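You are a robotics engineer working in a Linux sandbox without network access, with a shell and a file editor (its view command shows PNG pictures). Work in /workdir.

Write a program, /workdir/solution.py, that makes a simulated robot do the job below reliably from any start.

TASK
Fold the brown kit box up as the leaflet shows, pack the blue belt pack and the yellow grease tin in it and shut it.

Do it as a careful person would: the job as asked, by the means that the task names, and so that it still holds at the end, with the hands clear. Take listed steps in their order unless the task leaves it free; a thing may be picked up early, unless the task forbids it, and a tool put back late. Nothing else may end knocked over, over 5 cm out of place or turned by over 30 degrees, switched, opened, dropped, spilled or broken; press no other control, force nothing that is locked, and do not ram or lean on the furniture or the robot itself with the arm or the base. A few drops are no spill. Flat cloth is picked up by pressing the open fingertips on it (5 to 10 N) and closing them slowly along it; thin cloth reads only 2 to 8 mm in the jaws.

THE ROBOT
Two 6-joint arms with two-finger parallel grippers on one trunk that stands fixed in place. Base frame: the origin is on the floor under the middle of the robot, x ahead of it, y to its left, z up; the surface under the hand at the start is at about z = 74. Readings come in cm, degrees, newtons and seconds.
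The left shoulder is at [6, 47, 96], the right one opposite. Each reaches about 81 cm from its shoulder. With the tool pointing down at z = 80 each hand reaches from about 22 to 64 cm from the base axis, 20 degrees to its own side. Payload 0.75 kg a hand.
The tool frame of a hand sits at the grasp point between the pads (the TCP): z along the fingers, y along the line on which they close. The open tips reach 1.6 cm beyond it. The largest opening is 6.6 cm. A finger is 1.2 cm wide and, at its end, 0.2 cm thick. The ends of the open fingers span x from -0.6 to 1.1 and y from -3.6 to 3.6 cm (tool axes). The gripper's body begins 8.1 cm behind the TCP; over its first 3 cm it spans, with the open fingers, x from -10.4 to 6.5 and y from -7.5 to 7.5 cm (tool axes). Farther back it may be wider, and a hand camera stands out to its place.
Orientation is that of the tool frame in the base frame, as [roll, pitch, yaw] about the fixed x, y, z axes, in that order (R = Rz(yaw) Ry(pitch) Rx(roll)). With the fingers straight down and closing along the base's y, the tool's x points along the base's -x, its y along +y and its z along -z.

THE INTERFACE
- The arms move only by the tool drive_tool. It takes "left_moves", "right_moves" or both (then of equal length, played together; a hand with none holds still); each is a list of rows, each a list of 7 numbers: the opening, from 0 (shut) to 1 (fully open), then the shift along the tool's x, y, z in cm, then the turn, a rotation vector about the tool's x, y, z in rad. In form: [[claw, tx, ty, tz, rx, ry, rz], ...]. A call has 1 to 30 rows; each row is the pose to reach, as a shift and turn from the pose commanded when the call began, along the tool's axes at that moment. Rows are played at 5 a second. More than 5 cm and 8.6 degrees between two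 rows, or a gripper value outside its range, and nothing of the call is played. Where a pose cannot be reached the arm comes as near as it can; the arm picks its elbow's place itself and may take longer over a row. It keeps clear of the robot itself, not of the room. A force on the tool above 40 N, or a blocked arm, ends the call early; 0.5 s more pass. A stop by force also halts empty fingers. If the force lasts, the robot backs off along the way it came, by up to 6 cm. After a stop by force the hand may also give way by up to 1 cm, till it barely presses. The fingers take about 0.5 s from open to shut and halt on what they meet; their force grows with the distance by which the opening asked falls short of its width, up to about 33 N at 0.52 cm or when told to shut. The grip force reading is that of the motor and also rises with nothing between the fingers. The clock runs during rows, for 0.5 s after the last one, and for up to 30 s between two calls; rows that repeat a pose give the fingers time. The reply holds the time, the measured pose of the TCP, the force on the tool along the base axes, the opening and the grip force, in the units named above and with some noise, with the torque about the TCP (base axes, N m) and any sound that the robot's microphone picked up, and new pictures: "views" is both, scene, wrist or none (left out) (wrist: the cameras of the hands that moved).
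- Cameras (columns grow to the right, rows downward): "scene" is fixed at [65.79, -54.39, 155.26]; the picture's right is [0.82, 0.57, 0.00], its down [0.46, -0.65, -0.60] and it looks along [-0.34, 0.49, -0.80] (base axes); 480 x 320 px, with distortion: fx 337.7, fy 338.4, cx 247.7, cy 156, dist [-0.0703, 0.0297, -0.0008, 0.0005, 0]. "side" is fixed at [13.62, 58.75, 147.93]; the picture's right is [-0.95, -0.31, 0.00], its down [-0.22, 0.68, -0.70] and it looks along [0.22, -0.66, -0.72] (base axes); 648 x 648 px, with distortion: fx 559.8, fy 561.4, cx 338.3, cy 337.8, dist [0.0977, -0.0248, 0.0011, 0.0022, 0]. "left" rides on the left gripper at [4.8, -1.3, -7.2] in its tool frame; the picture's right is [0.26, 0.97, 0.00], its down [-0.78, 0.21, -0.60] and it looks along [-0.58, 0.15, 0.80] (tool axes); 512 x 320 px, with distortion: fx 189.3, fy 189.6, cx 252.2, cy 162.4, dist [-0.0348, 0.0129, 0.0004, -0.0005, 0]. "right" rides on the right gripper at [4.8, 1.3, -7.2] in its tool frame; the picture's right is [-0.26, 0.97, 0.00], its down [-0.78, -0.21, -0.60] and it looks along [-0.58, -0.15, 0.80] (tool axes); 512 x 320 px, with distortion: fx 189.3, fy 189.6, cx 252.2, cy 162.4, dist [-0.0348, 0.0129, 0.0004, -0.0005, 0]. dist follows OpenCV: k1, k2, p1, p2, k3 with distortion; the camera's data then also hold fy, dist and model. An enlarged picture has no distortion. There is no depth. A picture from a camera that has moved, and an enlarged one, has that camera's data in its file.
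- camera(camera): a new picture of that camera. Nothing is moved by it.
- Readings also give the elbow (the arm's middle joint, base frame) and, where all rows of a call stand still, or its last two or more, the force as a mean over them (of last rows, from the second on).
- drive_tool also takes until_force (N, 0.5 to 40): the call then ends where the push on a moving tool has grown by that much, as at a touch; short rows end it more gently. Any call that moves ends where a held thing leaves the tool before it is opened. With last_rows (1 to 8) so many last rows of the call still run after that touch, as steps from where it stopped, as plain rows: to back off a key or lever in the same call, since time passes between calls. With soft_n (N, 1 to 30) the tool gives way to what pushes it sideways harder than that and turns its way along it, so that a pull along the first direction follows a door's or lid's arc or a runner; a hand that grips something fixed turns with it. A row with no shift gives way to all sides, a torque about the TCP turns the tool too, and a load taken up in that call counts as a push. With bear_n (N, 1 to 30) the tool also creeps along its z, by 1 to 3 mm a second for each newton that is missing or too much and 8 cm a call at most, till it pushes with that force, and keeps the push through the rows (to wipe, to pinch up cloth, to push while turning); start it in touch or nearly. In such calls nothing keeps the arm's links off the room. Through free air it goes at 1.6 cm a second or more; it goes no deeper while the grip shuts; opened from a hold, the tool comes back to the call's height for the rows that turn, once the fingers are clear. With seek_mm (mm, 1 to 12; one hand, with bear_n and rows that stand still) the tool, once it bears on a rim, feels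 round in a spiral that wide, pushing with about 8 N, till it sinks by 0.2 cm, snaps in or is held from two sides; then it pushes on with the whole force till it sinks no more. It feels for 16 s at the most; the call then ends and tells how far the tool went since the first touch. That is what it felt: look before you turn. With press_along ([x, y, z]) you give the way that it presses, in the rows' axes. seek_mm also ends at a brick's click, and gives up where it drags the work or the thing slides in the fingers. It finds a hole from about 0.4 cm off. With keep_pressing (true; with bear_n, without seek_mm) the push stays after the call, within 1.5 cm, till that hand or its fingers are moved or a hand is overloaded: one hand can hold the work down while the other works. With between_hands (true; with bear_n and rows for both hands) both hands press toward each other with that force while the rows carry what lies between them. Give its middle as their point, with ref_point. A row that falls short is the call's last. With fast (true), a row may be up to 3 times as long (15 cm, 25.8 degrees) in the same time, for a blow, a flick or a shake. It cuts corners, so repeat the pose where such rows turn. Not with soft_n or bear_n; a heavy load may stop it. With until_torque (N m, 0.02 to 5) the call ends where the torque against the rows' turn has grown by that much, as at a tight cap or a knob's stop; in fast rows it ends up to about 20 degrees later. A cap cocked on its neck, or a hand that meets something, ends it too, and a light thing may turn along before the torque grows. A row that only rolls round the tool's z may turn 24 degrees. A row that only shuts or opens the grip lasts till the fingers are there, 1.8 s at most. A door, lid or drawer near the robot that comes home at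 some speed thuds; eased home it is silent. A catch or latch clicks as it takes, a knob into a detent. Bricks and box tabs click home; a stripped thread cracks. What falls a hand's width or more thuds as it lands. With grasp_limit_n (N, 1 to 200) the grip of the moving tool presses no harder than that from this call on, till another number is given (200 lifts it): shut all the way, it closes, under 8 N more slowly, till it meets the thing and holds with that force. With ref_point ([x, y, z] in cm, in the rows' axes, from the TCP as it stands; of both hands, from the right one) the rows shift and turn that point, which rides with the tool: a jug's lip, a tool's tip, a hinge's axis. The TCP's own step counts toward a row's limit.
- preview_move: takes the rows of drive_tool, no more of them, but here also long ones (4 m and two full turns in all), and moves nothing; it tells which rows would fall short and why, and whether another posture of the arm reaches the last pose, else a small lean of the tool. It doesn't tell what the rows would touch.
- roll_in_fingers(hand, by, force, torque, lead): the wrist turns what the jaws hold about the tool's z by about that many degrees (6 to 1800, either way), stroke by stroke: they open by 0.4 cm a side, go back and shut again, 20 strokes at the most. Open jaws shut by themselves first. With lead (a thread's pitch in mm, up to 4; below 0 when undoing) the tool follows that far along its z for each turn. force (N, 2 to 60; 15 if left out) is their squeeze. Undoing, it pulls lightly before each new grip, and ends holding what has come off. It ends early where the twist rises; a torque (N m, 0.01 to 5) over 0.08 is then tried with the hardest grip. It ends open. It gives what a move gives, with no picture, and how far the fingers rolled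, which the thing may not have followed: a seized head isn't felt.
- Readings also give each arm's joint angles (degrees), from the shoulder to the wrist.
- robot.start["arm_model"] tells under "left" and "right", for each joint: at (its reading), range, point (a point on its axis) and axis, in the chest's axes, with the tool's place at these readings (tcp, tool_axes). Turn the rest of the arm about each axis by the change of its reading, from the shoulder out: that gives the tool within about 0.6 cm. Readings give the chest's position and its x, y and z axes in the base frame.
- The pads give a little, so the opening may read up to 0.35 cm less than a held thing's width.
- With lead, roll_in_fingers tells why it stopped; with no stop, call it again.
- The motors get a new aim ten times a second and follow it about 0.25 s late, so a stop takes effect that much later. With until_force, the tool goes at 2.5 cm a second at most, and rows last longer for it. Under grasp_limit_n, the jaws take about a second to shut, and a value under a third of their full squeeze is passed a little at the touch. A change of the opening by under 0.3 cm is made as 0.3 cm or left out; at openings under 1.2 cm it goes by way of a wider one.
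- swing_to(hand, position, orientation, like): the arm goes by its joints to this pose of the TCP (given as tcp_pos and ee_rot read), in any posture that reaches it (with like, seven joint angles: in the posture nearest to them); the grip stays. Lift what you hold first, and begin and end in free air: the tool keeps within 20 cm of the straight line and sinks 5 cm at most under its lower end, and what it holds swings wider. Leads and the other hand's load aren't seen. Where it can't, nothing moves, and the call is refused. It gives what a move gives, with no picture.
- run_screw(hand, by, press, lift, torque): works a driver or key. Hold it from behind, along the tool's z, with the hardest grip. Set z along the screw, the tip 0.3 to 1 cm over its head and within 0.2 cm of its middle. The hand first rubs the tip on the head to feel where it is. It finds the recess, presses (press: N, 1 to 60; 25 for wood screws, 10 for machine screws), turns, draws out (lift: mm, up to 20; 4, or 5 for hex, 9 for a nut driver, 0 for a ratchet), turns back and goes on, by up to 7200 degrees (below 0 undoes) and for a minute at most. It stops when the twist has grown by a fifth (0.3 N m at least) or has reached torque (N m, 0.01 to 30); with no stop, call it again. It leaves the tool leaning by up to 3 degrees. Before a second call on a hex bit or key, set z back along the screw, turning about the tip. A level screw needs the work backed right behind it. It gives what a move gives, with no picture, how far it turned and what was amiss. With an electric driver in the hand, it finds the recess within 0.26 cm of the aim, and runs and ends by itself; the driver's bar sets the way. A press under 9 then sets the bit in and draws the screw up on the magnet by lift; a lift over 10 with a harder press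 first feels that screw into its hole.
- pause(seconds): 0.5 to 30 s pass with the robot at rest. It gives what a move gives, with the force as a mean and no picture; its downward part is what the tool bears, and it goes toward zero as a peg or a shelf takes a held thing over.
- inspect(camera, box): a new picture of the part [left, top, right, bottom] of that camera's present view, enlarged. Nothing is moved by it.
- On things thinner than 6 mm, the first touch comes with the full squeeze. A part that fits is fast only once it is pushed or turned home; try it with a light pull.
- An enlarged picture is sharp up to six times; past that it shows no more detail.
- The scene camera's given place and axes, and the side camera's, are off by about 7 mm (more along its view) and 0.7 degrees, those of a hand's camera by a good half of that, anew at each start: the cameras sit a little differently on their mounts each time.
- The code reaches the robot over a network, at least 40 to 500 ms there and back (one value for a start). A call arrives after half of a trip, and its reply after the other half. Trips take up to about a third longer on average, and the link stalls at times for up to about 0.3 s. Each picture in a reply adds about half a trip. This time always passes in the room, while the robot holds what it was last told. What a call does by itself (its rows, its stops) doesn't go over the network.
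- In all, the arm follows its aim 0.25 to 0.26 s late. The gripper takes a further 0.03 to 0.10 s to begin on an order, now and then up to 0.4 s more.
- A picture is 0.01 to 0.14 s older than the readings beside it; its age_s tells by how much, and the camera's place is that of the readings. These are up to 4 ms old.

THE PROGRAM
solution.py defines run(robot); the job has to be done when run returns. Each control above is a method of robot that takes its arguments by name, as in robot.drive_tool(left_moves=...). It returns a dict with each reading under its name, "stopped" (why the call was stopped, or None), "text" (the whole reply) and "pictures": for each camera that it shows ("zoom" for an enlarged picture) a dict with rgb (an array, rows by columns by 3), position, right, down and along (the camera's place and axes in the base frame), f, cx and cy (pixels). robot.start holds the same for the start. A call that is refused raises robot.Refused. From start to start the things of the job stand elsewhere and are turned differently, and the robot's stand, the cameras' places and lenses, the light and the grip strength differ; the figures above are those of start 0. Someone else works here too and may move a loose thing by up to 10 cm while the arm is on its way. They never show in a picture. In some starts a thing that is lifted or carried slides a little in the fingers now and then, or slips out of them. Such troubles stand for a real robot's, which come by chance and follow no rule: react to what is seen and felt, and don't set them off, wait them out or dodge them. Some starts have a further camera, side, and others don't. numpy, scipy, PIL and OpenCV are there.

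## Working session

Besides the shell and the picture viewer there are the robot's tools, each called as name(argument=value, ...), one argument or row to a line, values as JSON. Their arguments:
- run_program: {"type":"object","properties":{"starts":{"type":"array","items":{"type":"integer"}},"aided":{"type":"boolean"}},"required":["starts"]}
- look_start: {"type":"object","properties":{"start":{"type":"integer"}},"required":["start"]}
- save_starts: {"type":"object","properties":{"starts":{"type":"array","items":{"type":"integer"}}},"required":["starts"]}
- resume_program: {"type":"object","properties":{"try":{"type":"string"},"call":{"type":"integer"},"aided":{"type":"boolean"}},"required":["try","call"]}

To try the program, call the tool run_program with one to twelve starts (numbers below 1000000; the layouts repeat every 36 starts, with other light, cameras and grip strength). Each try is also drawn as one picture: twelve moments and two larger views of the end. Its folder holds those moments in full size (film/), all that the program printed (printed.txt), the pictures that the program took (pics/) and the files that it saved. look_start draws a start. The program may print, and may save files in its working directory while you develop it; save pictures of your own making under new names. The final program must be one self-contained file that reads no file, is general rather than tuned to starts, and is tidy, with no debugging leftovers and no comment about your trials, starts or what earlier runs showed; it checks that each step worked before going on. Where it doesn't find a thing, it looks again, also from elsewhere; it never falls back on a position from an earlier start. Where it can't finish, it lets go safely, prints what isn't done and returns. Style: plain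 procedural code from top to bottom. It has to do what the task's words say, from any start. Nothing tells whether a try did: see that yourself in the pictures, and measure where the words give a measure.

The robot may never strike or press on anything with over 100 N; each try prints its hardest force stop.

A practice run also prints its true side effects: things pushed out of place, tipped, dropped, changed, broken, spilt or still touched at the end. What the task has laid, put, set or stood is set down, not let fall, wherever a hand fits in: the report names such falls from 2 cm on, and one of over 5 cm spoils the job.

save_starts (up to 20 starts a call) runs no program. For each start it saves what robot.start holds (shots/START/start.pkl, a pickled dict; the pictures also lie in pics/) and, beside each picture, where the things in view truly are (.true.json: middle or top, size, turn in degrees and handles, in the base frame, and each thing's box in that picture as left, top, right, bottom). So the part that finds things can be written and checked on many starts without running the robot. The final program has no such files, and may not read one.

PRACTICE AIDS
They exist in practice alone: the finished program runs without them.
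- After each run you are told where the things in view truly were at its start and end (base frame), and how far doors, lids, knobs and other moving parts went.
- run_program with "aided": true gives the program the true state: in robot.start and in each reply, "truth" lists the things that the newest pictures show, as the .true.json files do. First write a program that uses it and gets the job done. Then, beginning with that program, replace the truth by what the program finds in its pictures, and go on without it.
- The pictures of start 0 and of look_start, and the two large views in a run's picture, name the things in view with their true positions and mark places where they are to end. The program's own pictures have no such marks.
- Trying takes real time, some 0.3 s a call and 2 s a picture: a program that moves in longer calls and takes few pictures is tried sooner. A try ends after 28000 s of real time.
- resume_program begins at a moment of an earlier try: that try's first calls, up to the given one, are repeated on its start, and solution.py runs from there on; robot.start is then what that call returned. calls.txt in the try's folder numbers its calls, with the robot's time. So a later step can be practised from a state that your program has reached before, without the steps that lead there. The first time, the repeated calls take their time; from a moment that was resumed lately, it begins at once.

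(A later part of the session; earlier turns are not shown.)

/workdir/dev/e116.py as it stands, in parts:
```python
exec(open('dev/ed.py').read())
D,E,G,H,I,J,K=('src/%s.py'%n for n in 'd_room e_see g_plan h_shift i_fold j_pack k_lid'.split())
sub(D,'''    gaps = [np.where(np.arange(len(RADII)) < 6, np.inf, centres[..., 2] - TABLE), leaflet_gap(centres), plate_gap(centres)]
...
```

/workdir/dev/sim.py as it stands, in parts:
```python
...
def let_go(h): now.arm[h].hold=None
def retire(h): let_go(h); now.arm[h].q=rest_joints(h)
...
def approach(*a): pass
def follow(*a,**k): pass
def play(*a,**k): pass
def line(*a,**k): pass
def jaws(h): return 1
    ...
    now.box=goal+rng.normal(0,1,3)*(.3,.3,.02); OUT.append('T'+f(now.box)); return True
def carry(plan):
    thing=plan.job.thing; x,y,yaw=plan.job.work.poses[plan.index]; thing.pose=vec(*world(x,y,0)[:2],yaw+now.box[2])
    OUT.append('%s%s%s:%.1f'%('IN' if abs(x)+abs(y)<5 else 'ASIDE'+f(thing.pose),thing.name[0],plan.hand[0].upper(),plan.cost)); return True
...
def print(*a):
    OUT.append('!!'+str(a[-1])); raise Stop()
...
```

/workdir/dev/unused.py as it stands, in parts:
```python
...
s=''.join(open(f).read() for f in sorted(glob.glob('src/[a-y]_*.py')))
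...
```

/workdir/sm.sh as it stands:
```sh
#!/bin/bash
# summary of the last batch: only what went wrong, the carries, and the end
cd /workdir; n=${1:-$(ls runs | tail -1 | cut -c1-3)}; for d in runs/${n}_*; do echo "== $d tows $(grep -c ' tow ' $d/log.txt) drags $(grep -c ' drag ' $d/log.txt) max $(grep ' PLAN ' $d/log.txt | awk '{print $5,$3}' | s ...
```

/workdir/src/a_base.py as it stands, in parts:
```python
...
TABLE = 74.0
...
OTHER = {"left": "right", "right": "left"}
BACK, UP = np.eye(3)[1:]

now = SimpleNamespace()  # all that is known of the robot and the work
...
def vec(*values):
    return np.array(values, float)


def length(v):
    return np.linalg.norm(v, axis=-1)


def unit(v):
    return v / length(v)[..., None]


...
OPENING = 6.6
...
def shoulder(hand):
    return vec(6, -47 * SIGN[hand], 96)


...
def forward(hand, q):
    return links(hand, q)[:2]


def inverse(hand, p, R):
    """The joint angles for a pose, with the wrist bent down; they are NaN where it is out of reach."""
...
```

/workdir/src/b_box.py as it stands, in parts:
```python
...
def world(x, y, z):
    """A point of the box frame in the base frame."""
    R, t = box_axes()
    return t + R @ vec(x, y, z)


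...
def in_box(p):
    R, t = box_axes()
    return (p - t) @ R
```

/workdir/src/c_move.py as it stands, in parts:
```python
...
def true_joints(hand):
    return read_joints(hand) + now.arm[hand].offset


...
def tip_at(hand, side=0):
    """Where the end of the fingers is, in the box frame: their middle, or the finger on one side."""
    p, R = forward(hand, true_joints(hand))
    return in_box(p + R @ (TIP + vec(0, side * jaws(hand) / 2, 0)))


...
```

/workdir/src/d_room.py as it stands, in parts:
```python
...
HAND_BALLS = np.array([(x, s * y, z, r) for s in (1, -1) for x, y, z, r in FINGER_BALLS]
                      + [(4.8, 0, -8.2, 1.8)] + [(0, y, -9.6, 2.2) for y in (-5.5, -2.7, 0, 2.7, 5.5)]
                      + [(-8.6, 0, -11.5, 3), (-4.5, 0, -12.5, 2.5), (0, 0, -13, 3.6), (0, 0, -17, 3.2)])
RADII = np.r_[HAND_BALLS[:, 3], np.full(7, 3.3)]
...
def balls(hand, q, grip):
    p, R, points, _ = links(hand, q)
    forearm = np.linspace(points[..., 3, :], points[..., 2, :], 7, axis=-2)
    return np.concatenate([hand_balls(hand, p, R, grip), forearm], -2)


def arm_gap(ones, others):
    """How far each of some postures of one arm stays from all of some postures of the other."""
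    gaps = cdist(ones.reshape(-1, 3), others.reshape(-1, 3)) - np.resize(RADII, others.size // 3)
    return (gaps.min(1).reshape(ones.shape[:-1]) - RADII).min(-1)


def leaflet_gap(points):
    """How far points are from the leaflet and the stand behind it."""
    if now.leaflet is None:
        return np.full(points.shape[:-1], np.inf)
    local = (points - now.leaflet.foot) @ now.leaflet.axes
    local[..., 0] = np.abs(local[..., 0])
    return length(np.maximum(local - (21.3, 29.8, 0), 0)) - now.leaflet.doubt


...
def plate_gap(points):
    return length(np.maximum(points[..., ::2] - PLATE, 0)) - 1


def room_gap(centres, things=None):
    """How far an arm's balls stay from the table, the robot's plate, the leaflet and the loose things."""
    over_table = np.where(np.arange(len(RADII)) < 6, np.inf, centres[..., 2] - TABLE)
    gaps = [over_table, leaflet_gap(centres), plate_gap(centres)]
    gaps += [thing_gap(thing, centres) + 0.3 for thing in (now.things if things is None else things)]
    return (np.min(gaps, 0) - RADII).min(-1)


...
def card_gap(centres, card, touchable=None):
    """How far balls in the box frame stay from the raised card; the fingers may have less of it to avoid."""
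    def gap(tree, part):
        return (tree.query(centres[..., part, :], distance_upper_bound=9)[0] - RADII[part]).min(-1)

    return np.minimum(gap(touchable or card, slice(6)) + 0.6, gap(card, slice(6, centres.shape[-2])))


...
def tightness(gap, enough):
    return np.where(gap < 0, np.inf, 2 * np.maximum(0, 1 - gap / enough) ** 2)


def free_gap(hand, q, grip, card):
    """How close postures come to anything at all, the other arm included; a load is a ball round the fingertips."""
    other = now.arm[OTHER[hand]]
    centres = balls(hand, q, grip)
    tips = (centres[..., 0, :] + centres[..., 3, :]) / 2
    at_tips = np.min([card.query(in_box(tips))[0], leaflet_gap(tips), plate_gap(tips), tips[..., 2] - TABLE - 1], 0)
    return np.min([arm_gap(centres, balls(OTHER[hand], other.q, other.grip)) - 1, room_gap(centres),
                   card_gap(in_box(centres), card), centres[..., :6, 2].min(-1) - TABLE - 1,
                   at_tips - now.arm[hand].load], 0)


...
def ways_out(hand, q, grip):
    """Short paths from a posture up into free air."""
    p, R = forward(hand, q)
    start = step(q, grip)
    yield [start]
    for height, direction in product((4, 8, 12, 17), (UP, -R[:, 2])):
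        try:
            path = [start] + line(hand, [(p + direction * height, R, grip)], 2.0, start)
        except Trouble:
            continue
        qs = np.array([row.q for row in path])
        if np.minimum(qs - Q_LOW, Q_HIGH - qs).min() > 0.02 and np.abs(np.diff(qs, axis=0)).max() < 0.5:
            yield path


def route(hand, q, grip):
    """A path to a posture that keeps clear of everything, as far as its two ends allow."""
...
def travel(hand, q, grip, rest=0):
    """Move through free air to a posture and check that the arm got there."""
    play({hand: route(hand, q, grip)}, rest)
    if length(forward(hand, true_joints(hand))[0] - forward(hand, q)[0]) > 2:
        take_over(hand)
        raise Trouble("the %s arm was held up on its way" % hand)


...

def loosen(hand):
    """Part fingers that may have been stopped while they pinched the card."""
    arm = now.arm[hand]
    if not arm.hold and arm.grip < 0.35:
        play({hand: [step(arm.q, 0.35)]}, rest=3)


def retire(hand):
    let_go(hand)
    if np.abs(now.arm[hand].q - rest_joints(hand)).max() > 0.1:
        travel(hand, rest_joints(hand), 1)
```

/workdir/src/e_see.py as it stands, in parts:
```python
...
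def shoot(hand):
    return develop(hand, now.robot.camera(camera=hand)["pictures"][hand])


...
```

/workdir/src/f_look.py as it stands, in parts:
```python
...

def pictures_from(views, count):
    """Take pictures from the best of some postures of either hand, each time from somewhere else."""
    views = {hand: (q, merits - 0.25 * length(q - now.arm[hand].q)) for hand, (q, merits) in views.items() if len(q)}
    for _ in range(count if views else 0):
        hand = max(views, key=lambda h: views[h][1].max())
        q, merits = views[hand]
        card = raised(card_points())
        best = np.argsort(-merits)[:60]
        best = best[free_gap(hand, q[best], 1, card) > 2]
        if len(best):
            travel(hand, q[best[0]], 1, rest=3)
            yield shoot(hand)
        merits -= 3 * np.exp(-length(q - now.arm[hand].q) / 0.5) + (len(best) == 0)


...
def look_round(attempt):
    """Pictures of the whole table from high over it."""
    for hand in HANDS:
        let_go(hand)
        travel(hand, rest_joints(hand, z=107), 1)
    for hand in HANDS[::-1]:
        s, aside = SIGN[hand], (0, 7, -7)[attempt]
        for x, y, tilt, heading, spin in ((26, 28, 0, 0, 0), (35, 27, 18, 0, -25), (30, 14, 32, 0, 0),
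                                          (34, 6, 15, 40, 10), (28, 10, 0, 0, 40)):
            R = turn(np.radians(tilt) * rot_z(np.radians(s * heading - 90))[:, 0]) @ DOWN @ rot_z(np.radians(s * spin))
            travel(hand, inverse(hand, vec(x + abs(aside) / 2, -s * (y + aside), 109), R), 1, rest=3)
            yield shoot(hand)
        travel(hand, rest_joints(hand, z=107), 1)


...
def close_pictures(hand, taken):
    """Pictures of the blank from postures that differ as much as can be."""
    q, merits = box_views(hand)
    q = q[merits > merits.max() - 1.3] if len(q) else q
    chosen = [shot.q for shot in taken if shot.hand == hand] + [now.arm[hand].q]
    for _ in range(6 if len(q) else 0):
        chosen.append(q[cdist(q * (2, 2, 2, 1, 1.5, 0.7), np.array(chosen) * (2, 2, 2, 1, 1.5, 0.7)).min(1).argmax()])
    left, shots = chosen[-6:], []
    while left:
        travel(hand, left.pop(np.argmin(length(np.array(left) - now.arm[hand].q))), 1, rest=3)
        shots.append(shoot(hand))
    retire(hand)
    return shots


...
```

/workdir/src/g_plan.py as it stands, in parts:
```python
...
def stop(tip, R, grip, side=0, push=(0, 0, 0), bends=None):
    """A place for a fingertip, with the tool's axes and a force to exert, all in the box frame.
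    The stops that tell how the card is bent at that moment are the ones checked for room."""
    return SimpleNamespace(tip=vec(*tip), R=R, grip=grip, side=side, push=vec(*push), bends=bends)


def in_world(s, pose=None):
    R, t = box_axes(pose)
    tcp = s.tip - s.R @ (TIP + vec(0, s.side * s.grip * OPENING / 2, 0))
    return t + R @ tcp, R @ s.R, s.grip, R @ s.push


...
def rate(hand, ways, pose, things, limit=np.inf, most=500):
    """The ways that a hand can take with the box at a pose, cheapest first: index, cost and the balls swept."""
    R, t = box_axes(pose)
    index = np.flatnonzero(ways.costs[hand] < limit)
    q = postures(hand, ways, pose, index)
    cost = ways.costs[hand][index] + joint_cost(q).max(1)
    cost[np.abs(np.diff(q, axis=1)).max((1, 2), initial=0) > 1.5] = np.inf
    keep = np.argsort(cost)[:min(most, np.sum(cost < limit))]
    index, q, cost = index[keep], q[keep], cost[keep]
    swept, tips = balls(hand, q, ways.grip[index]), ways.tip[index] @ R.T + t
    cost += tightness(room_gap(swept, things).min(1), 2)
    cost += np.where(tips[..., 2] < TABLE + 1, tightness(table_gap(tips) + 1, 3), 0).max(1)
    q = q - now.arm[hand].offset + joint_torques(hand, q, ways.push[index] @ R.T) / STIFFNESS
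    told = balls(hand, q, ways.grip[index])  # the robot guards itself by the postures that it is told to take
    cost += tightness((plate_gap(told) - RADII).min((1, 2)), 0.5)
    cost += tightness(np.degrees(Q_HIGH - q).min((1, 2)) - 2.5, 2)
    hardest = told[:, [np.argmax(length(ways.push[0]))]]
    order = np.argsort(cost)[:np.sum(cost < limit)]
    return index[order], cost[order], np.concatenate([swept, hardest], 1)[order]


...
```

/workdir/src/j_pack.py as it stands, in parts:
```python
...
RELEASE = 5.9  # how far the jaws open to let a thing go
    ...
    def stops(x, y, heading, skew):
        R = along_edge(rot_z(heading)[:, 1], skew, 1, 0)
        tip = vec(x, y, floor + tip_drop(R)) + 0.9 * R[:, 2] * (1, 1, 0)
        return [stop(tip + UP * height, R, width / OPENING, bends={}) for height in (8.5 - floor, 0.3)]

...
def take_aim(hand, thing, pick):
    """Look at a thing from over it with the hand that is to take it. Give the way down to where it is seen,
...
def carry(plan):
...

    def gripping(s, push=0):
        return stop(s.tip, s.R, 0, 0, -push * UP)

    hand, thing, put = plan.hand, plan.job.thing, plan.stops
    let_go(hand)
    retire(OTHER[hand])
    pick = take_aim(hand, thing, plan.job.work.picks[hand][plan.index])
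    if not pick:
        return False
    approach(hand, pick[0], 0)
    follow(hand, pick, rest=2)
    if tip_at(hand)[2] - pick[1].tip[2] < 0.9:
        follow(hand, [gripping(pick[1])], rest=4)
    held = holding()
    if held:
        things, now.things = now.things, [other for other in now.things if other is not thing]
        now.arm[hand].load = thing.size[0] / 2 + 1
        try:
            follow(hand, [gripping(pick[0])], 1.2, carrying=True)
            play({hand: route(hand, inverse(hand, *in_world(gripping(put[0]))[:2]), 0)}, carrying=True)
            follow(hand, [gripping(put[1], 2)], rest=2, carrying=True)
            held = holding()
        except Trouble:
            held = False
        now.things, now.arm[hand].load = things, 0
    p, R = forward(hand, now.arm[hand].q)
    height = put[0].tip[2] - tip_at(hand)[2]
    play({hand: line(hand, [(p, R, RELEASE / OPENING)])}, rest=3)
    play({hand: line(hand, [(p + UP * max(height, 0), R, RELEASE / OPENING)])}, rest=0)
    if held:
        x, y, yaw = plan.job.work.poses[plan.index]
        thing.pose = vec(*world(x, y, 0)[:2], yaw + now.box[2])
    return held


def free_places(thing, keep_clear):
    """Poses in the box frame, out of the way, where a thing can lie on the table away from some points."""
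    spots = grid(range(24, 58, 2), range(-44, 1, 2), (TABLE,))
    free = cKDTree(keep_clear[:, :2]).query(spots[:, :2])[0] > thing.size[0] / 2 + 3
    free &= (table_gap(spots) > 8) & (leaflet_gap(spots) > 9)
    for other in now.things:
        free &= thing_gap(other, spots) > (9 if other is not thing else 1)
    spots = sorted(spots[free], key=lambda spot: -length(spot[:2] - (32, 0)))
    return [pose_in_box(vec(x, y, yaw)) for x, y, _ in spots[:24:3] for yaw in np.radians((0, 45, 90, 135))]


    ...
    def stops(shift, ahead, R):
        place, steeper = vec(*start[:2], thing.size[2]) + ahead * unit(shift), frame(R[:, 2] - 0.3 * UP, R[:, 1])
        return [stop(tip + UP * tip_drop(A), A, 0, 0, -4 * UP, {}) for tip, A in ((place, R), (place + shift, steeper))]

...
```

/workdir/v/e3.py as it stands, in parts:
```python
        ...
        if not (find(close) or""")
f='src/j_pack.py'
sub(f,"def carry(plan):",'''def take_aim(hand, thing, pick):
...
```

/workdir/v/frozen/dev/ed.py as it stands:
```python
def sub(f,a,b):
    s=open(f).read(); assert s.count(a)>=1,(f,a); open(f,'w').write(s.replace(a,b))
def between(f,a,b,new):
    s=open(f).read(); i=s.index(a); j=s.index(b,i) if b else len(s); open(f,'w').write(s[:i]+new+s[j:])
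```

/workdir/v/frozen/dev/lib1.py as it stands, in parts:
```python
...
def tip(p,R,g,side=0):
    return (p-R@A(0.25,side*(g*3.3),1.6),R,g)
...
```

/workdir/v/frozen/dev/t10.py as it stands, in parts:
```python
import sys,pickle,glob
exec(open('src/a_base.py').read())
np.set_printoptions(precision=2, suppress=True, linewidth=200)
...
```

```bash
cd /workdir && cat > dev/e117.py <<'EOF'
exec(open('dev/ed.py').read())
D,E,F,G,H,I,J,K,L=('src/%s.py'%n for n in 'd_room e_see f_look g_plan h_shift i_fold j_pack k_lid l_run'.split())
sub(D,'''def leaflet_gap(points):''','''def own_gap(hand, centres):
    """How far the hand among an arm's balls stays from that arm's shoulder and upper arm."""
    upper = np.linspace(shoulder(hand), centres[..., -1, :], 6, axis=-2)
    gaps = length(centres[..., :len(HAND_BALLS), None, :] - upper[..., None, :, :]).min(-1)
    return (gaps - HAND_BALLS[:, 3]).min(-1) - 5


def leaflet_gap(points):''')
sub(D,'''    return np.min([arm_gap(centres, balls(OTHER[hand], other.q, other.grip)) - 1, room_gap(centres),
                   card_gap(in_box(centres), card), centres[..., :6, 2].min(-1) - TABLE - 1,
''','''    return np.min([arm_gap(centres, balls(OTHER[hand], other.q, other.grip)) - 1, own_gap(hand, centres),
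                   room_gap(centres), card_gap(in_box(centres), card), centres[..., :6, 2].min(-1) - TABLE - 1,
''')
sub(D,'''product((4, 8, 12, 17), (UP, -R[:, 2])):''','''product((4, 8, 12, 17), (UP, -R[:, 2], unit(UP + 0.4 * AHEAD))):''')
sub('src/a_base.py','BACK, UP = np.eye(3)[1:]','AHEAD, BACK, UP = np.eye(3)  # x of the base frame, y of the box frame, z of both')
sub(D,'''def loosen(hand):
    """Part fingers that may have been stopped while they pinched the card."""
    arm = now.arm[hand]
    if not arm.hold and arm.grip < 0.35:
''','''def loosen(hand):
    """After a trouble: step away from the robot's plate, next to which every move would be cut short,
    and part fingers that may still pinch the card."""
    arm = now.arm[hand]
    if (plate_gap(balls(hand, arm.q, arm.grip)) - RADII).min() < 1.6:
        p, R = forward(hand, true_joints(hand))
        arm.hold = None
        play({hand: line(hand, [(p + 2.2 * AHEAD + 1.6 * UP, R, arm.grip)], 3)})
    if not arm.hold and arm.grip < 0.35:
''')
sub(G,'''tightness((plate_gap(told) - RADII).min((1, 2)), 0.5)''','''tightness((plate_gap(told) - RADII).min((1, 2)), 1.3)''')
sub(F,'''def pictures_from(views, count):''','''def picture_from(hand, q):
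    """A picture from a posture, or from as near to it as the arm gets."""
    try:
        travel(hand, q, 1, rest=3)
    except Trouble as trouble:
        print("Looking from here, since", trouble)
        loosen(hand)
    return shoot(hand)


def pictures_from(views, count):''')
sub(F,'''            travel(hand, q[best[0]], 1, rest=3)
            yield shoot(hand)
        merits -= 3 * np.exp(-length(q - now.arm[hand].q) / 0.5) + (len(best) == 0)
''','''            yield picture_from(hand, q[best[0]])
        merits -= 3 * np.exp(-length(q - q[best[0]]) / 0.5) if len(best) else 1
''')
sub(F,'''            travel(hand, inverse(hand, vec(x + abs(aside) / 2, -s * (y + aside), 109), R), 1, rest=3)
            yield shoot(hand)
''','''            yield picture_from(hand, inverse(hand, vec(x + abs(aside) / 2, -s * (y + aside), 109), R))
''')
sub(F,'''        travel(hand, left.pop(np.argmin(length(np.array(left) - now.arm[hand].q))), 1, rest=3)
        shots.append(shoot(hand))
''','''        shots.append(picture_from(hand, left.pop(np.argmin(length(np.array(left) - now.arm[hand].q)))))
''')
between(J,'def carry(plan):','def free_places(','''def gripping(s, push=0):
    return stop(s.tip, s.R, 0, 0, -push * UP)


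def holding(hand, thing):
    return abs(jaws(hand) - (thing.size[1] - 0.2)) < 0.6


def set_down(hand, thing, stops):
    """Carry what a hand holds over a place and lower it there; tell whether it has come there in the fingers."""
    things, now.things = now.things, [other for other in now.things if other is not thing]
    now.arm[hand].load = thing.size[0] / 2 + 1
    try:
        p, R = forward(hand, now.arm[hand].q)
        play({hand: line(hand, [(p + UP * max(stops[0].tip[2] - tip_at(hand)[2], 0), R, 0)], 1.2)}, carrying=True)
        play({hand: route(hand, inverse(hand, *in_world(gripping(stops[0]))[:2]), 0)}, carrying=True)
        follow(hand, [gripping(stops[1], 2)], rest=2, carrying=True)
        return holding(hand, thing)
    except Trouble as trouble:
        print("The %s hasn't come to its place, since %s" % (thing.name, trouble))
        return False
    finally:
        now.things, now.arm[hand].load = things, 0


def carry(plan):
    """Take a thing and set it down, or else put it back; tell whether it has been set down as planned."""
    hand, thing, put = plan.hand, plan.job.thing, plan.stops
    let_go(hand)
    retire(OTHER[hand])
    pick = take_aim(hand, thing, plan.job.work.picks[hand][plan.index])
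    if not pick:
        return False
    approach(hand, pick[0], 0)
    follow(hand, pick, rest=2)
    if tip_at(hand)[2] - pick[1].tip[2] < 0.9:
        follow(hand, [gripping(pick[1])], rest=4)
    place = next((stops for stops in (put, put, pick) if holding(hand, thing) and set_down(hand, thing, stops)), None)
    p, R = forward(hand, now.arm[hand].q)
    height = put[0].tip[2] - tip_at(hand)[2]
    play({hand: line(hand, [(p, R, RELEASE / OPENING)])}, rest=3)
    play({hand: line(hand, [(p + UP * max(height, 0), R, RELEASE / OPENING)])}, rest=0)
    if place is put:
        x, y, yaw = plan.job.work.poses[plan.index]
        thing.pose = vec(*world(x, y, 0)[:2], yaw + now.box[2])
    return place is put


''')
EOF
python3 dev/e117.py && python3 dev/unused.py; awk 'length>120{print FILENAME":"FNR": "length}' src/*.py; cat dev/sim.py | head -70
```

```text
unused top ['run']
pack_job ['state']
unused attrs {None}
bad blank runs 0 2292
import sys,os
os.environ['OMP_NUM_THREADS']='1'; os.environ['OPENBLAS_NUM_THREADS']='1'
exec(open('dev/pl.py').read())
cv2.setNumThreads(1)
OUT=[]; rng=np.random.default_rng(0)
def look_at_box(name=None): pass
def look_at_thing(t,h): pass
def let_go(h): now.arm[h].hold=None
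def retire(h): let_go(h); now.arm[h].q=rest_joints(h)
def take_hold(plan):
    now.arm[plan.hand].hold=None; now.arm[OTHER[plan.hand]].hold=plan.helps[0][0]; return True
def approach(*a): pass
def follow(*a,**k): pass
def play(*a,**k): pass
def line(*a,**k): pass
def jaws(h): return 1
def touch_down(*a): return True
_drag,_tow=drag,tow
def drag(goal):
    d=goal-now.box
    if not _drag(goal): OUT.append('nodrag'); return False
    now.box=goal-d*rng.uniform(0,.15,3)+rng.normal(0,1,3)*(.3,.3,.015); OUT.append('D'+f(now.box)); return True
def tow(goal):
    if not _tow(goal): OUT.extend(['notow']*any(now.angles[n] for n in SIDES)); return False
    now.box=goal+rng.normal(0,1,3)*(.3,.3,.02); OUT.append('T'+f(now.box)); return True
def carry(plan):
    thing=plan.job.thing; x,y,yaw=plan.job.work.poses[plan.index]; thing.pose=vec(*world(x,y,0)[:2],yaw+now.box[2])
    OUT.append('%s%s%s:%.1f'%('IN' if abs(x)+abs(y)<5 else 'ASIDE'+f(thing.pose),thing.name[0],plan.hand[0].upper(),plan.cost)); return True
COSTS=[]
def fake_op(plan):
    n=plan.job.name; k=kind(n); OUT.append('%s%s:%.1f'%(sh(n),plan.hand[0].upper(),plan.cost)); COSTS.append(plan.cost)
    if k=='side': now.angles.update({n:rng.uniform(88,96),**ears_of(n,-40)})
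    if k=='ear': now.angles[n]=90
    if k=='top': now.angles.update(rolled(rng.uniform(30,42),rng.uniform(42,62)))
    if k=='front': now.angles.update(rolled(90,180)); now.locked=[n]
    if k=='wing': now.angles[n]=92
    if k=='flap': now.angles[n]=73
    if k=='lid': now.shut=True
    now.box=now.box+rng.normal(0,1,3)*(.2,.2,.01)
WORK={k:(a,b if k in SIZES else fake_op,c) for k,(a,b,c) in WORK.items()}
class Stop(Exception): pass
def print(*a):
    OUT.append('!!'+str(a[-1])); raise Stop()
def sim(s,seed=0):
    global rng
    rng=np.random.default_rng(seed*100+s); OUT.clear(); COSTS.clear(); setup(s); now.shut=False
    for h in HANDS: now.arm[h].load=0; retire(h)
    t0=time.process_time(); ok=True; OUT.append(f(now.box))
    try:
        for st in STEPS()[1:]: st[1](*st[2:])
    except Stop: ok=False
    except Trouble as e: ok=False; OUT.append('!!'+str(e))
    sys.stdout.write('%2d %s max%.1f %3.0fs %s\n'%(s,'ok  ' if ok else 'FAIL',max(COSTS+[0]),time.process_time()-t0,' '.join(OUT))); sys.stdout.flush()
src=open('src/l_run.py').read(); a=src.index('    steps = ['); b=src.index('    try:',a)
exec('def STEPS():\n'+src[a:b]+'    return steps\n')
if __name__=='__main__':
    for s in sys.argv[2:]: sim(int(s),int(sys.argv[1]))
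```

```bash
cd /workdir && cat > dev/e118.py <<'EOF'
exec(open('dev/ed.py').read())
J='src/j_pack.py'
sub(J,'''        play({hand: line(hand, [(p + UP * max(stops[0].tip[2] - tip_at(hand)[2], 0), R, 0)], 1.2)}, carrying=True)
        play({hand: route(hand, inverse(hand, *in_world(gripping(stops[0]))[:2]), 0)}, carrying=True)
        follow(hand, [gripping(stops[1], 2)], rest=2, carrying=True)
''','''        play({hand: line(hand, [(p + UP * max(stops[0].tip[2] - tip_at(hand)[2], 0), R, 0)], 1.2)}, carrying=True)
        if holding(hand, thing):
            play({hand: route(hand, inverse(hand, *in_world(gripping(stops[0]))[:2]), 0)}, carrying=True)
            follow(hand, [gripping(stops[1], 2)], rest=2, carrying=True)
''')
EOF
python3 dev/e118.py && (timeout 500 python3 dev/sim.py 1 32 & timeout 500 python3 dev/sim.py 1 22; wait) | cut -c1-600; ./mk.sh dev/x2.py
```

```text
22 ok   max3.5  77s (32,0,-10) s+R:2.0 T(38,2,8) T(39,2,7) s-R:3.5 e--R:0.2 e-+L:1.0 e++L:1.0 T(33,-2,-5) e+-R:0.9 topR:-0.1 T(40,-2,4) frontR:2.2 T(40,-3,16) w+L:1.7 flapL:2.3 T(32,-6,-18) w-L:2.6 INbR:1.1 INgR:0.2 T(36,14,-10) lidL:1.3
32 ok   max3.4  87s (35,1,15) s+L:1.5 T(39,6,20) s-R:2.3 e--R:0.2 e++L:1.1 T(40,5,16) e-+L:1.1 T(31,0,-4) e+-R:0.9 topR:-0.2 T(39,-2,7) frontR:1.9 w+L:1.8 T(41,-10,4) flapL:1.6 T(43,-8,4) w-L:3.4 INbR:1.4 INgR:0.0 T(35,0,-26) lidL:0.9
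```

run_program(
  starts=[150,176,152,154],
  aided=true,
)

```text
start 150: the program ran to its end; ended at 1105 s after 404 calls; force stops 0; side effects: none; picture: runs/117_start150/film.png
truly, at the start (base frame, cm): brown kit box middle [39.1, 18.6, 74.1], turned 6.0 degrees; blue belt pack middle [31.9, -28.1, 75.0], turned 122.0 degrees; brown kit box inside top [39.1, 18.8, 74.3], turned 6.0 degrees; yellow grease tin middle [45.1, -15.0, 75.0], turned 48.0 degrees; brown kit box back wall middle [38.0, 28.9, 74.1], turned to -0.0 degrees (shut 90.0, open 0.0); brown kit box right side middle [50.9, 19.8, 74.1], turned to -0.0 degrees (shut 90.0, open 0.0); brown kit box right back ear middle [49.8, 30.0, 74.1], turned to 0.0 degrees (shut 90.0, open 0.0); brown kit box inner wall middle [40.8, 2.4, 74.1], turned to -0.0 degrees (shut 90.0, open 0.0); brown kit box front wall middle [40.2, 8.3, 74.1], turned to -0.0 degrees (shut 90.0, open 0.0); brown kit box left side middle [27.4, 17.3, 74.1], turned to -0.0 degrees (shut 90.0, open 0.0); brown kit box left back ear middle [26.3, 27.5, 74.1], turned to 0.0 degrees (shut 90.0, open 0.0); brown kit box lid middle [37.0, 38.6, 74.1], turned to 0.0 degrees (shut 90.0, open 0.0); brown kit box right front ear middle [51.9, 9.6, 74.1], turned to -0.0 degrees (shut 90.0, open 0.0); brown kit box right lid wing middle [47.6, 40.1, 74.1], turned to 0.0 degrees (shut 90.0, open 0.0); brown kit box wall top middle [40.5, 5.3, 74.1], turned to -0.0 degrees (shut 90.0, open 0.0); brown kit box left front ear middle [28.5, 7.1, 74.1], turned to -0.0 degrees (shut 90.0, open 0.0)
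truly, at the end (base frame, cm): brown kit box middle [32.6, -0.4, 74.1], turned -23.0 degrees; blue belt pack middle [29.1, 0.8, 75.3], turned 65.0 degrees; brown kit box inside top [32.7, -0.2, 74.3], turned -23.0 degrees; yellow grease tin middle [35.7, -1.3, 75.3], turned 73.0 degrees; brown kit box wall top middle [29.7, -7.1, 79.5], turned to 82.8 degrees (shut 90.0, open 0.0); brown kit box left back ear middle [29.8, 8.8, 76.8], turned to 89.5 degrees (shut 90.0, open 0.0); brown kit box right front ear middle [35.5, -9.6, 76.8], turned to 89.6 degrees (shut 90.0, open 0.0); brown kit box front wall middle [29.6, -7.4, 76.8], turned to 89.5 degrees (shut 90.0, open 0.0); brown kit box inner wall middle [29.9, -6.8, 76.9], turned to 96.3 degrees (shut 90.0, open 0.0); brown kit box back wall middle [35.7, 6.8, 76.8], turned to 87.7 degrees (shut 90.0, open 0.0); brown kit box lid flap middle [30.1, -6.4, 77.0], turned to 86.4 degrees (shut 90.0, open 0.0); brown kit box left front ear middle [24.0, -4.7, 76.8], turned to 89.6 degrees (shut 90.0, open 0.0); brown kit box left lid wing middle [24.8, 3.5, 77.3], turned to 89.5 degrees (shut 90.0, open 0.0); brown kit box left side middle [24.2, 3.3, 76.8], turned to 89.6 degrees (shut 90.0, open 0.0); brown kit box right back ear middle [41.3, 3.9, 76.8], turned to 89.5 degrees (shut 90.0, open 0.0); brown kit box right side middle [41.1, -4.0, 76.8], turned to 89.5 degrees (shut 90.0, open 0.0)
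truly, parts that move: brown kit box back wall turns from 90 (shut) to 0 (open) degrees: -0 at the start, -0.8 to 90.5 on the way, 87.7 at the end; brown kit box right side turns from 90 (shut) to 0 (open) degrees: -0 at the start, -0 to 160.6 on the way, 89.5 at the end; brown kit box right back ear turns from 90 (shut) to 0 (open) degrees: 0 at the start, -76.7 to 172 on the way, 89.5 at the end; brown kit box inner wall turns from 90 (shut) to 0 (open) degrees: -0 at the start, -0 to 137.3 on the way, 96.3 at the end; brown kit box front wall turns from 90 (shut) to 0 (open) degrees: -0 at the start, -0.1 to 90.6 on the way, 89.5 at the end; brown kit box left side turns from 90 (shut) to 0 (open) degrees: -0 at the start, -0 to 161.5 on the way, 89.6 at the end; brown kit box left back ear turns from 90 (shut) to 0 (open) degrees: 0 at the start, -78.9 to 172 on the way, 89.5 at the end; brown kit box lid turns from 90 (shut) to 0 (open) degrees: 0 at the start, -0.2 to 93.4 on the way, 93.4 at the end
The box is folded, packed and shut.

start 176: the program ran to its end; ended at 1006 s after 387 calls; force stops 0; side effects: none; picture: runs/117_start176/film.png
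truly, at the start (base frame, cm): brown kit box middle [34.8, 1.3, 74.1], turned 15.0 degrees; blue belt pack middle [35.4, -36.8, 75.0], turned 112.0 degrees; brown kit box inside top [34.8, 1.4, 74.3], turned 15.0 degrees; yellow grease tin middle [40.2, -22.2, 75.0], turned 121.0 degrees; brown kit box back wall middle [32.2, 11.3, 74.1], turned to -0.0 degrees (shut 90.0, open 0.0); brown kit box right side middle [46.3, 4.3, 74.1], turned to 0.0 degrees (shut 90.0, open 0.0); brown kit box left side middle [23.4, -1.7, 74.1], turned to 0.0 degrees (shut 90.0, open 0.0); brown kit box front wall middle [37.5, -8.7, 74.1], turned to -0.0 degrees (shut 90.0, open 0.0); brown kit box right back ear middle [43.6, 14.2, 74.1], turned to 0.0 degrees (shut 90.0, open 0.0); brown kit box left back ear middle [20.8, 8.2, 74.1], turned to 0.0 degrees (shut 90.0, open 0.0); brown kit box wall top middle [38.3, -11.6, 74.1], turned to -0.0 degrees (shut 90.0, open 0.0); brown kit box right front ear middle [48.9, -5.6, 74.1], turned to -0.0 degrees (shut 90.0, open 0.0); brown kit box lid middle [29.7, 20.7, 74.1], turned to 0.0 degrees (shut 90.0, open 0.0); brown kit box left front ear middle [26.1, -11.7, 74.1], turned to -0.0 degrees (shut 90.0, open 0.0); brown kit box inner wall middle [39.0, -14.4, 74.1], turned to -0.0 degrees (shut 90.0, open 0.0); brown kit box right lid wing middle [40.0, 23.8, 74.1], turned to 0.0 degrees (shut 90.0, open 0.0)
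truly, at the end (base frame, cm): brown kit box middle [36.5, -1.9, 74.1], turned -18.0 degrees; blue belt pack middle [33.0, -0.7, 75.3], turned -108.0 degrees; brown kit box inside top [36.5, -1.8, 74.3], turned -18.0 degrees; yellow grease tin middle [39.8, -3.0, 75.3], turned 159.0 degrees; brown kit box wall top middle [34.2, -8.9, 79.5], turned to 88.8 degrees (shut 90.0, open 0.0); brown kit box right front ear middle [40.1, -10.8, 76.8], turned to 89.6 degrees (shut 90.0, open 0.0); brown kit box front wall middle [34.1, -9.2, 76.8], turned to 89.5 degrees (shut 90.0, open 0.0); brown kit box inner wall middle [34.3, -8.5, 76.9], turned to 90.4 degrees (shut 90.0, open 0.0); brown kit box lid flap middle [34.4, -8.1, 76.9], turned to 86.2 degrees (shut 90.0, open 0.0); brown kit box left front ear middle [28.3, -7.0, 76.8], turned to 89.6 degrees (shut 90.0, open 0.0); brown kit box left back ear middle [32.8, 7.0, 76.8], turned to 89.5 degrees (shut 90.0, open 0.0); brown kit box back wall middle [38.9, 5.5, 76.8], turned to 87.7 degrees (shut 90.0, open 0.0); brown kit box lid middle [36.7, -1.2, 79.3], turned to 93.6 degrees (shut 90.0, open 0.0); brown kit box right side middle [45.2, -4.8, 76.8], turned to 89.9 degrees (shut 90.0, open 0.0); brown kit box right lid wing middle [44.9, -4.2, 77.3], turned to 88.1 degrees (shut 90.0, open 0.0); brown kit box left lid wing middle [28.3, 1.2, 77.3], turned to 88.0 degrees (shut 90.0, open 0.0)
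truly, parts that move: brown kit box back wall turns from 90 (shut) to 0 (open) degrees: -0 at the start, -0.7 to 90.5 on the way, 87.7 at the end; brown kit box right side turns from 90 (shut) to 0 (open) degrees: 0 at the start, 0 to 160.2 on the way, 89.9 at the end; brown kit box left side turns from 90 (shut) to 0 (open) degrees: 0 at the start, 0 to 161.1 on the way, 89.6 at the end; brown kit box front wall turns from 90 (shut) to 0 (open) degrees: -0 at the start, -0.1 to 90.6 on the way, 89.5 at the end; brown kit box right back ear turns from 90 (shut) to 0 (open) degrees: 0 at the start, -75.3 to 172 on the way, 89.5 at the end; brown kit box left back ear turns from 90 (shut) to 0 (open) degrees: 0 at the start, -78.5 to 172 on the way, 89.5 at the end; brown kit box wall top turns from 90 (shut) to 0 (open) degrees: -0 at the start, -0 to 89.4 on the way, 88.8 at the end; brown kit box right front ear turns from 90 (shut) to 0 (open) degrees: -0 at the start, -75.3 to 172 on the way, 89.6 at the end
The box is folded, packed and shut.

start 152: the program ran to its end; ended at 905 s after 363 calls; force stops 2, the hardest at 40 N; side effects: none; picture: runs/117_start152/film.png
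truly, at the start (base frame, cm): brown kit box middle [42.3, 4.6, 74.1], turned 9.0 degrees; blue belt pack middle [31.3, -27.8, 75.0], turned -57.0 degrees; brown kit box inside top [42.3, 4.7, 74.3], turned 9.0 degrees; yellow grease tin middle [44.2, -32.5, 75.0], turned -87.0 degrees; brown kit box left side middle [30.6, 2.7, 74.1], turned to -0.0 degrees (shut 90.0, open 0.0); brown kit box left front ear middle [32.3, -7.4, 74.1], turned to -0.0 degrees (shut 90.0, open 0.0); brown kit box left back ear middle [29.0, 12.8, 74.1], turned to 0.0 degrees (shut 90.0, open 0.0); brown kit box front wall middle [43.9, -5.6, 74.1], turned to -0.0 degrees (shut 90.0, open 0.0); brown kit box wall top middle [44.4, -8.6, 74.1], turned to -0.0 degrees (shut 90.0, open 0.0); brown kit box back wall middle [40.7, 14.8, 74.1], turned to -0.0 degrees (shut 90.0, open 0.0); brown kit box inner wall middle [44.9, -11.5, 74.1], turned to -0.0 degrees (shut 90.0, open 0.0); brown kit box left lid wing middle [28.5, 23.1, 74.1], turned to 0.0 degrees (shut 90.0, open 0.0); brown kit box right side middle [54.0, 6.4, 74.1], turned to -0.0 degrees (shut 90.0, open 0.0); brown kit box lid middle [39.2, 24.4, 74.1], turned to 0.0 degrees (shut 90.0, open 0.0); brown kit box right front ear middle [55.6, -3.7, 74.1], turned to -0.0 degrees (shut 90.0, open 0.0); brown kit box right back ear middle [52.4, 16.5, 74.1], turned to 0.0 degrees (shut 90.0, open 0.0)
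truly, at the end (base frame, cm): brown kit box middle [55.1, -17.2, 74.2], turned 56.0 degrees; blue belt pack middle [31.3, -27.8, 75.0], turned -57.0 degrees; brown kit box inside top [55.0, -17.1, 74.3], turned 56.0 degrees; yellow grease tin middle [44.2, -32.5, 75.0], turned -87.0 degrees; brown kit box right lid wing middle [43.1, 1.5, 76.2], turned to 89.8 degrees (shut 90.0, open 0.0); brown kit box left lid wing middle [32.4, -14.3, 75.3], turned to 35.6 degrees (shut 90.0, open 0.0); brown kit box lid middle [38.5, -5.9, 74.1], turned to 0.0 degrees (shut 90.0, open 0.0); brown kit box lid flap middle [31.9, -1.5, 76.2], turned to 70.2 degrees (shut 90.0, open 0.0); brown kit box left back ear middle [45.6, -18.3, 76.8], turned to 91.7 degrees (shut 90.0, open 0.0); brown kit box back wall middle [46.6, -11.4, 74.1], turned to -0.0 degrees (shut 90.0, open 0.0); brown kit box right back ear middle [52.6, -8.0, 76.8], turned to 90.7 degrees (shut 90.0, open 0.0); brown kit box left side middle [50.0, -24.8, 76.8], turned to 90.2 degrees (shut 90.0, open 0.0); brown kit box right side middle [60.2, -9.7, 76.8], turned to 89.7 degrees (shut 90.0, open 0.0); brown kit box left front ear middle [57.7, -26.5, 76.8], turned to 89.6 degrees (shut 90.0, open 0.0); brown kit box inner wall middle [60.9, -21.2, 76.8], turned to 85.5 degrees (shut 90.0, open 0.0); brown kit box wall top middle [61.2, -21.4, 79.4], turned to 93.7 degrees (shut 90.0, open 0.0)
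truly, parts that move: brown kit box left side turns from 90 (shut) to 0 (open) degrees: -0 at the start, -0 to 161.4 on the way, 90.2 at the end; brown kit box left front ear turns from 90 (shut) to 0 (open) degrees: -0 at the start, -78.9 to 172 on the way, 89.6 at the end; brown kit box left back ear turns from 90 (shut) to 0 (open) degrees: 0 at the start, -78.9 to 172 on the way, 91.7 at the end; brown kit box front wall turns from 90 (shut) to 0 (open) degrees: -0 at the start, -0 to 90.1 on the way, 89.5 at the end; brown kit box wall top turns from 90 (shut) to 0 (open) degrees: -0 at the start, -0 to 97.6 on the way, 93.7 at the end; brown kit box back wall turns from 90 (shut) to 0 (open) degrees: -0 at the start, -0.6 to 0.2 on the way, -0 at the end; brown kit box inner wall turns from 90 (shut) to 0 (open) degrees: -0 at the start, -0 to 109.8 on the way, 85.5 at the end; brown kit box left lid wing turns from 90 (shut) to 0 (open) degrees: 0 at the start, -0.1 to 59.2 on the way, 35.6 at the end
Trying again, since a hand was stopped in row 20 (left hand): the force on the tool passed its limit at 40 N (the readings are from after the stop); the commanded pose is now the measured one
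Trying again, since a hand was stopped in row 22 (right hand): the force on the tool passed its limit at 40 N (the readings are from after the stop); the commanded pose is now the measured one

start 154: the program ran to its end; ended at 1286 s after 462 calls; force stops 2, the hardest at 40 N; side effects: none; picture: runs/117_start154/film.png
truly, at the start (base frame, cm): brown kit box middle [38.6, 17.4, 74.1], turned -6.0 degrees; blue belt pack middle [40.3, -25.4, 75.0], turned -156.0 degrees; brown kit box inside top [38.6, 17.5, 74.3], turned -6.0 degrees; yellow grease tin middle [37.3, -9.1, 75.0], turned 170.0 degrees; brown kit box left side middle [26.8, 18.5, 74.1], turned to -0.0 degrees (shut 90.0, open 0.0); brown kit box front wall middle [37.6, 7.1, 74.1], turned to -0.0 degrees (shut 90.0, open 0.0); brown kit box left front ear middle [25.9, 8.3, 74.1], turned to -0.0 degrees (shut 90.0, open 0.0); brown kit box wall top middle [37.3, 4.1, 74.1], turned to -0.0 degrees (shut 90.0, open 0.0); brown kit box inner wall middle [37.0, 1.2, 74.1], turned to -0.0 degrees (shut 90.0, open 0.0); brown kit box back wall middle [39.6, 27.6, 74.1], turned to -0.0 degrees (shut 90.0, open 0.0); brown kit box left back ear middle [27.8, 28.7, 74.1], turned to 0.0 degrees (shut 90.0, open 0.0); brown kit box right side middle [50.4, 16.2, 74.1], turned to -0.0 degrees (shut 90.0, open 0.0); brown kit box right front ear middle [49.4, 6.0, 74.1], turned to -0.0 degrees (shut 90.0, open 0.0); brown kit box right back ear middle [51.3, 26.4, 74.1], turned to 0.0 degrees (shut 90.0, open 0.0); brown kit box lid middle [40.5, 37.4, 74.1], turned to 0.0 degrees (shut 90.0, open 0.0); brown kit box left lid wing middle [29.9, 38.8, 74.1], turned to 0.0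 degrees (shut 90.0, open 0.0)
truly, at the end (base frame, cm): brown kit box middle [38.3, 3.8, 74.1], turned -21.0 degrees; blue belt pack middle [34.8, 5.2, 75.3], turned -111.0 degrees; brown kit box inside top [38.3, 3.9, 74.3], turned -21.0 degrees; yellow grease tin middle [42.1, 2.9, 75.3], turned 112.0 degrees; brown kit box left back ear middle [35.1, 12.9, 76.8], turned to 89.5 degrees (shut 90.0, open 0.0); brown kit box back wall middle [41.1, 11.0, 76.8], turned to 87.7 degrees (shut 90.0, open 0.0); brown kit box left lid wing middle [30.3, 7.3, 77.2], turned to 88.2 degrees (shut 90.0, open 0.0); brown kit box left side middle [29.7, 7.1, 76.8], turned to 89.8 degrees (shut 90.0, open 0.0); brown kit box lid middle [38.5, 4.4, 79.2], turned to 94.2 degrees (shut 90.0, open 0.0); brown kit box wall top middle [35.6, -3.1, 79.4], turned to 93.1 degrees (shut 90.0, open 0.0); brown kit box right back ear middle [46.8, 8.4, 76.8], turned to 89.5 degrees (shut 90.0, open 0.0); brown kit box right front ear middle [41.4, -5.3, 76.8], turned to 89.6 degrees (shut 90.0, open 0.0); brown kit box front wall middle [35.5, -3.4, 76.8], turned to 89.5 degrees (shut 90.0, open 0.0); brown kit box inner wall middle [35.8, -2.7, 76.8], turned to 86.1 degrees (shut 90.0, open 0.0); brown kit box lid flap middle [35.9, -2.3, 76.8], turned to 85.6 degrees (shut 90.0, open 0.0); brown kit box left front ear middle [29.8, -0.8, 76.8], turned to 89.6 degrees (shut 90.0, open 0.0)
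truly, parts that move: brown kit box left side turns from 90 (shut) to 0 (open) degrees: -0 at the start, -0 to 152.2 on the way, 89.8 at the end; brown kit box front wall turns from 90 (shut) to 0 (open) degrees: -0 at the start, -0.1 to 90.5 on the way, 89.5 at the end; brown kit box left front ear turns from 90 (shut) to 0 (open) degrees: -0 at the start, -50.2 to 172 on the way, 89.6 at the end; brown kit box wall top turns from 90 (shut) to 0 (open) degrees: -0 at the start, -0 to 97.9 on the way, 93.1 at the end; brown kit box inner wall turns from 90 (shut) to 0 (open) degrees: -0 at the start, -0 to 105.5 on the way, 86.1 at the end; brown kit box back wall turns from 90 (shut) to 0 (open) degrees: -0 at the start, -1.5 to 90.5 on the way, 87.7 at the end; brown kit box left back ear turns from 90 (shut) to 0 (open) degrees: 0 at the start, -50.1 to 172 on the way, 89.5 at the end; brown kit box right side turns from 90 (shut) to 0 (open) degrees: -0 at the start, -0 to 160.5 on the way, 89.6 at the end
Trying again, since a hand was stopped in row 30 (left hand): the force on the tool passed its limit at 40 N (the readings are from after the stop); the commanded pose is now the measured one
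Trying again, since a hand was stopped in row 25 (left hand): the force on the tool passed its limit at 40 N (the readings are from after the stop); the commanded pose is now the measured one
The box is folded, packed and shut.
```

```bash
cd /workdir && ./sm.sh 117 170; grep -v "seen\|  lift" runs/117_start152/log.txt | tail -32 | cut -c1-170
```

```text
== runs/117_start150 tows 8 drags 0 max 2.5 s-
 1100 PRINT The box is folded, packed and shut.
 1105 END LS=90 RS=90 LF=90 RF=90 LB=90 RB=90 FW=90 WT=83 IW=96 BW=88 LID=93 LW=90 RW=89 FL=86 [([29.1, 0.8, 75.3], 65.0, 0), ([35.7, -1.3, 75.3], 73.0, 0)]
== runs/117_start152 tows 4 drags 0 max 2.3 s+
  149   prise 36
  156   prise 0
  163   prise 0
  167 FAILED s+ RS=21/22 (42,5,10) e(0.1,-0.0,0.1)
  194 FAILED s+ RS=85/83 RF=-12/-9 RB=-12/-10 (41,5,13) e(0.0,0.0,0.3)
  488 FAILED top  (36,-3,-5) e(0.1,0.2,-0.0)
  522 PRINT Trying again, since stopped in row 20 (left hand):  40 N 
  904 PRINT Trying again, since stopped in row 22 (right hand):  40 N 
  904 END LS=90 RS=90 LF=90 RF=90 LB=92 RB=91 FW=90 WT=94 IW=86 LW=36 RW=90 FL=70 [([31.3, -27.8, 75.0], -57.0, 0), ([44.2, -32.5, 75.0], -87.0, 0)]
== runs/117_start154 tows 10 drags 0 max 3.8 s-
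  242 PRINT Trying again, since stopped in row 30 (left hand):  40 N 
  329 PRINT Trying again, since stopped in row 25 (left hand):  40 N 
  654   read_box failed 41 right front share 0.68 172 [30.   30.   30.    1.94]
  660   read_box failed 42 right front share 0.63 110 [36.   25.   25.   -0.44]
  710   read_box failed 45 right None share 0.65 170 None
  909   prise 11
 1065   read_box failed 57 left None share 0.62 122 None
 1098   read_box failed 59 right None share 0.63 109 None
 1281 PRINT The box is folded, packed and shut.
 1286 END LS=90 RS=90 LF=90 RF=90 LB=90 RB=90 FW=90 WT=93 IW=86 BW=88 LID=94 LW=88 RW=88 FL=86 [([34.8, 5.2, 75.3], -111.0, 0), ([42.1, 2.9, 75.3], 112.0, 0)]
== runs/117_start176 tows 5 drags 0 max 3.2 w-
  721 FAILED flap  (35,-5,7) e(0.2,-0.3,-1.1)
 1002 PRINT The box is folded, packed and shut.
 1006 END LS=90 RS=90 LF=90 RF=90 LB=90 RB=90 FW=90 WT=89 IW=90 BW=88 LID=94 LW=88 RW=88 FL=86 [([33.0, -0.7, 75.3], -108.0, 0), ([39.8, -3.0, 75.3], 159.0, 0)]
  285 PLAN e-+ l 1.0 (-11.7,10.7) (-0,-0) 0 hold (0,-5.5) (0,0.5)
  333 DONE e-+ LB=92/90 (42,5,13) e(0.1,0.1,0.2)
  333 PLAN e++ l 1.4 (9.7,11.8) (-0,-0) 0 hold (0,-5.5) (0,0.7)
  381 DONE e++ RB=91/90 (42,5,12) e(0.1,0.0,0.4)
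  381 SLIDE to (35.5,-2.5,-5.6)
  407   tow (36,-3,-6) e(-0.1,-0.0,0.4)
  410 PLAN e+- r 1.0 (9.8,-11.7) (-0,-0) 0 hold (0,5.5) (-0.1,-0.7)
  457 DONE e+- LS=89/89 RF=92/90 RB=91/97 (36,-3,-5) e(0.2,0.1,-0.4)
  457 PLAN top r -0.2 (0,-19.7) (-0.2,0.1) -1 hold (0,5.5) (-0.1,-0.7)
  475   prise 77
  488 FAILED top  (36,-3,-5) e(0.1,0.2,-0.0)
  488 PLAN top r 0.3 (0,-19.7) (0,0.1) 1 hold (0,5.5) (-0.1,-0.7)
  508   prise 68
  522 PRINT Trying again, since a hand was stopped in row 20 (left hand): the force on the tool passed its limit at 40 N (the readings are from after the stop); the comma
  528 SLIDE to (41.2,-1.6,-2.5)
  552   tow (41,-2,-2) e(0.2,0.2,0.5)
  555 PLAN front r 1.9 (0,-14.9) (-0.2,0.5) 1 hold (0,5.5) (-0.1,-0.5)
  660 DONE front RS=90/90 LF=90/90 FW=90/90 WT=94/90 IW=85/90 (41,-2,-2) e(0.0,-0.0,0.2)
  660 SLIDE to (52,-14.3,34.7)
  710   tow (52,-14,35) e(-0.0,-0.1,-0.3)
  713 PLAN w+ l 1.0 (14.1,23) (-0.1,-0.2) 1 hold (-6,22.5) (0.6,-0.3)
  743   prise 53
  756 DONE w+ RW=90/90 (52,-14,36) e(0.2,0.1,0.7)
  756 PLAN flap l 1.8 (0,32.5) (-0.4,-0.1) 1 hold (-3,16.5) (0.6,-0.3)
  794   prise 55
  806 DONE flap FL=70/71 (52,-14,35) e(0.0,-0.0,-0.3)
  806 SLIDE to (53.7,-18.3,55.3)
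  858   tow (54,-18,55) e(0.2,0.0,0.3)
  861 PLAN w- r 2.0 (-14.1,21) (0.1,0.4) -1 hold (6,22.5) (0.1,-0.5)
  898   prise 68
  904 PRINT Trying again, since a hand was stopped in row 22 (right hand): the force on the tool passed its limit at 40 N (the readings are from after the stop); the comm
  904 END LS=90 RS=90 LF=90 RF=90 LB=92 RB=91 FW=90 WT=94 IW=86 LW=36 RW=90 FL=70 [([31.3, -27.8, 75.0], -57.0, 0), ([44.2, -32.5, 75.0], -87.0, 0)]
```

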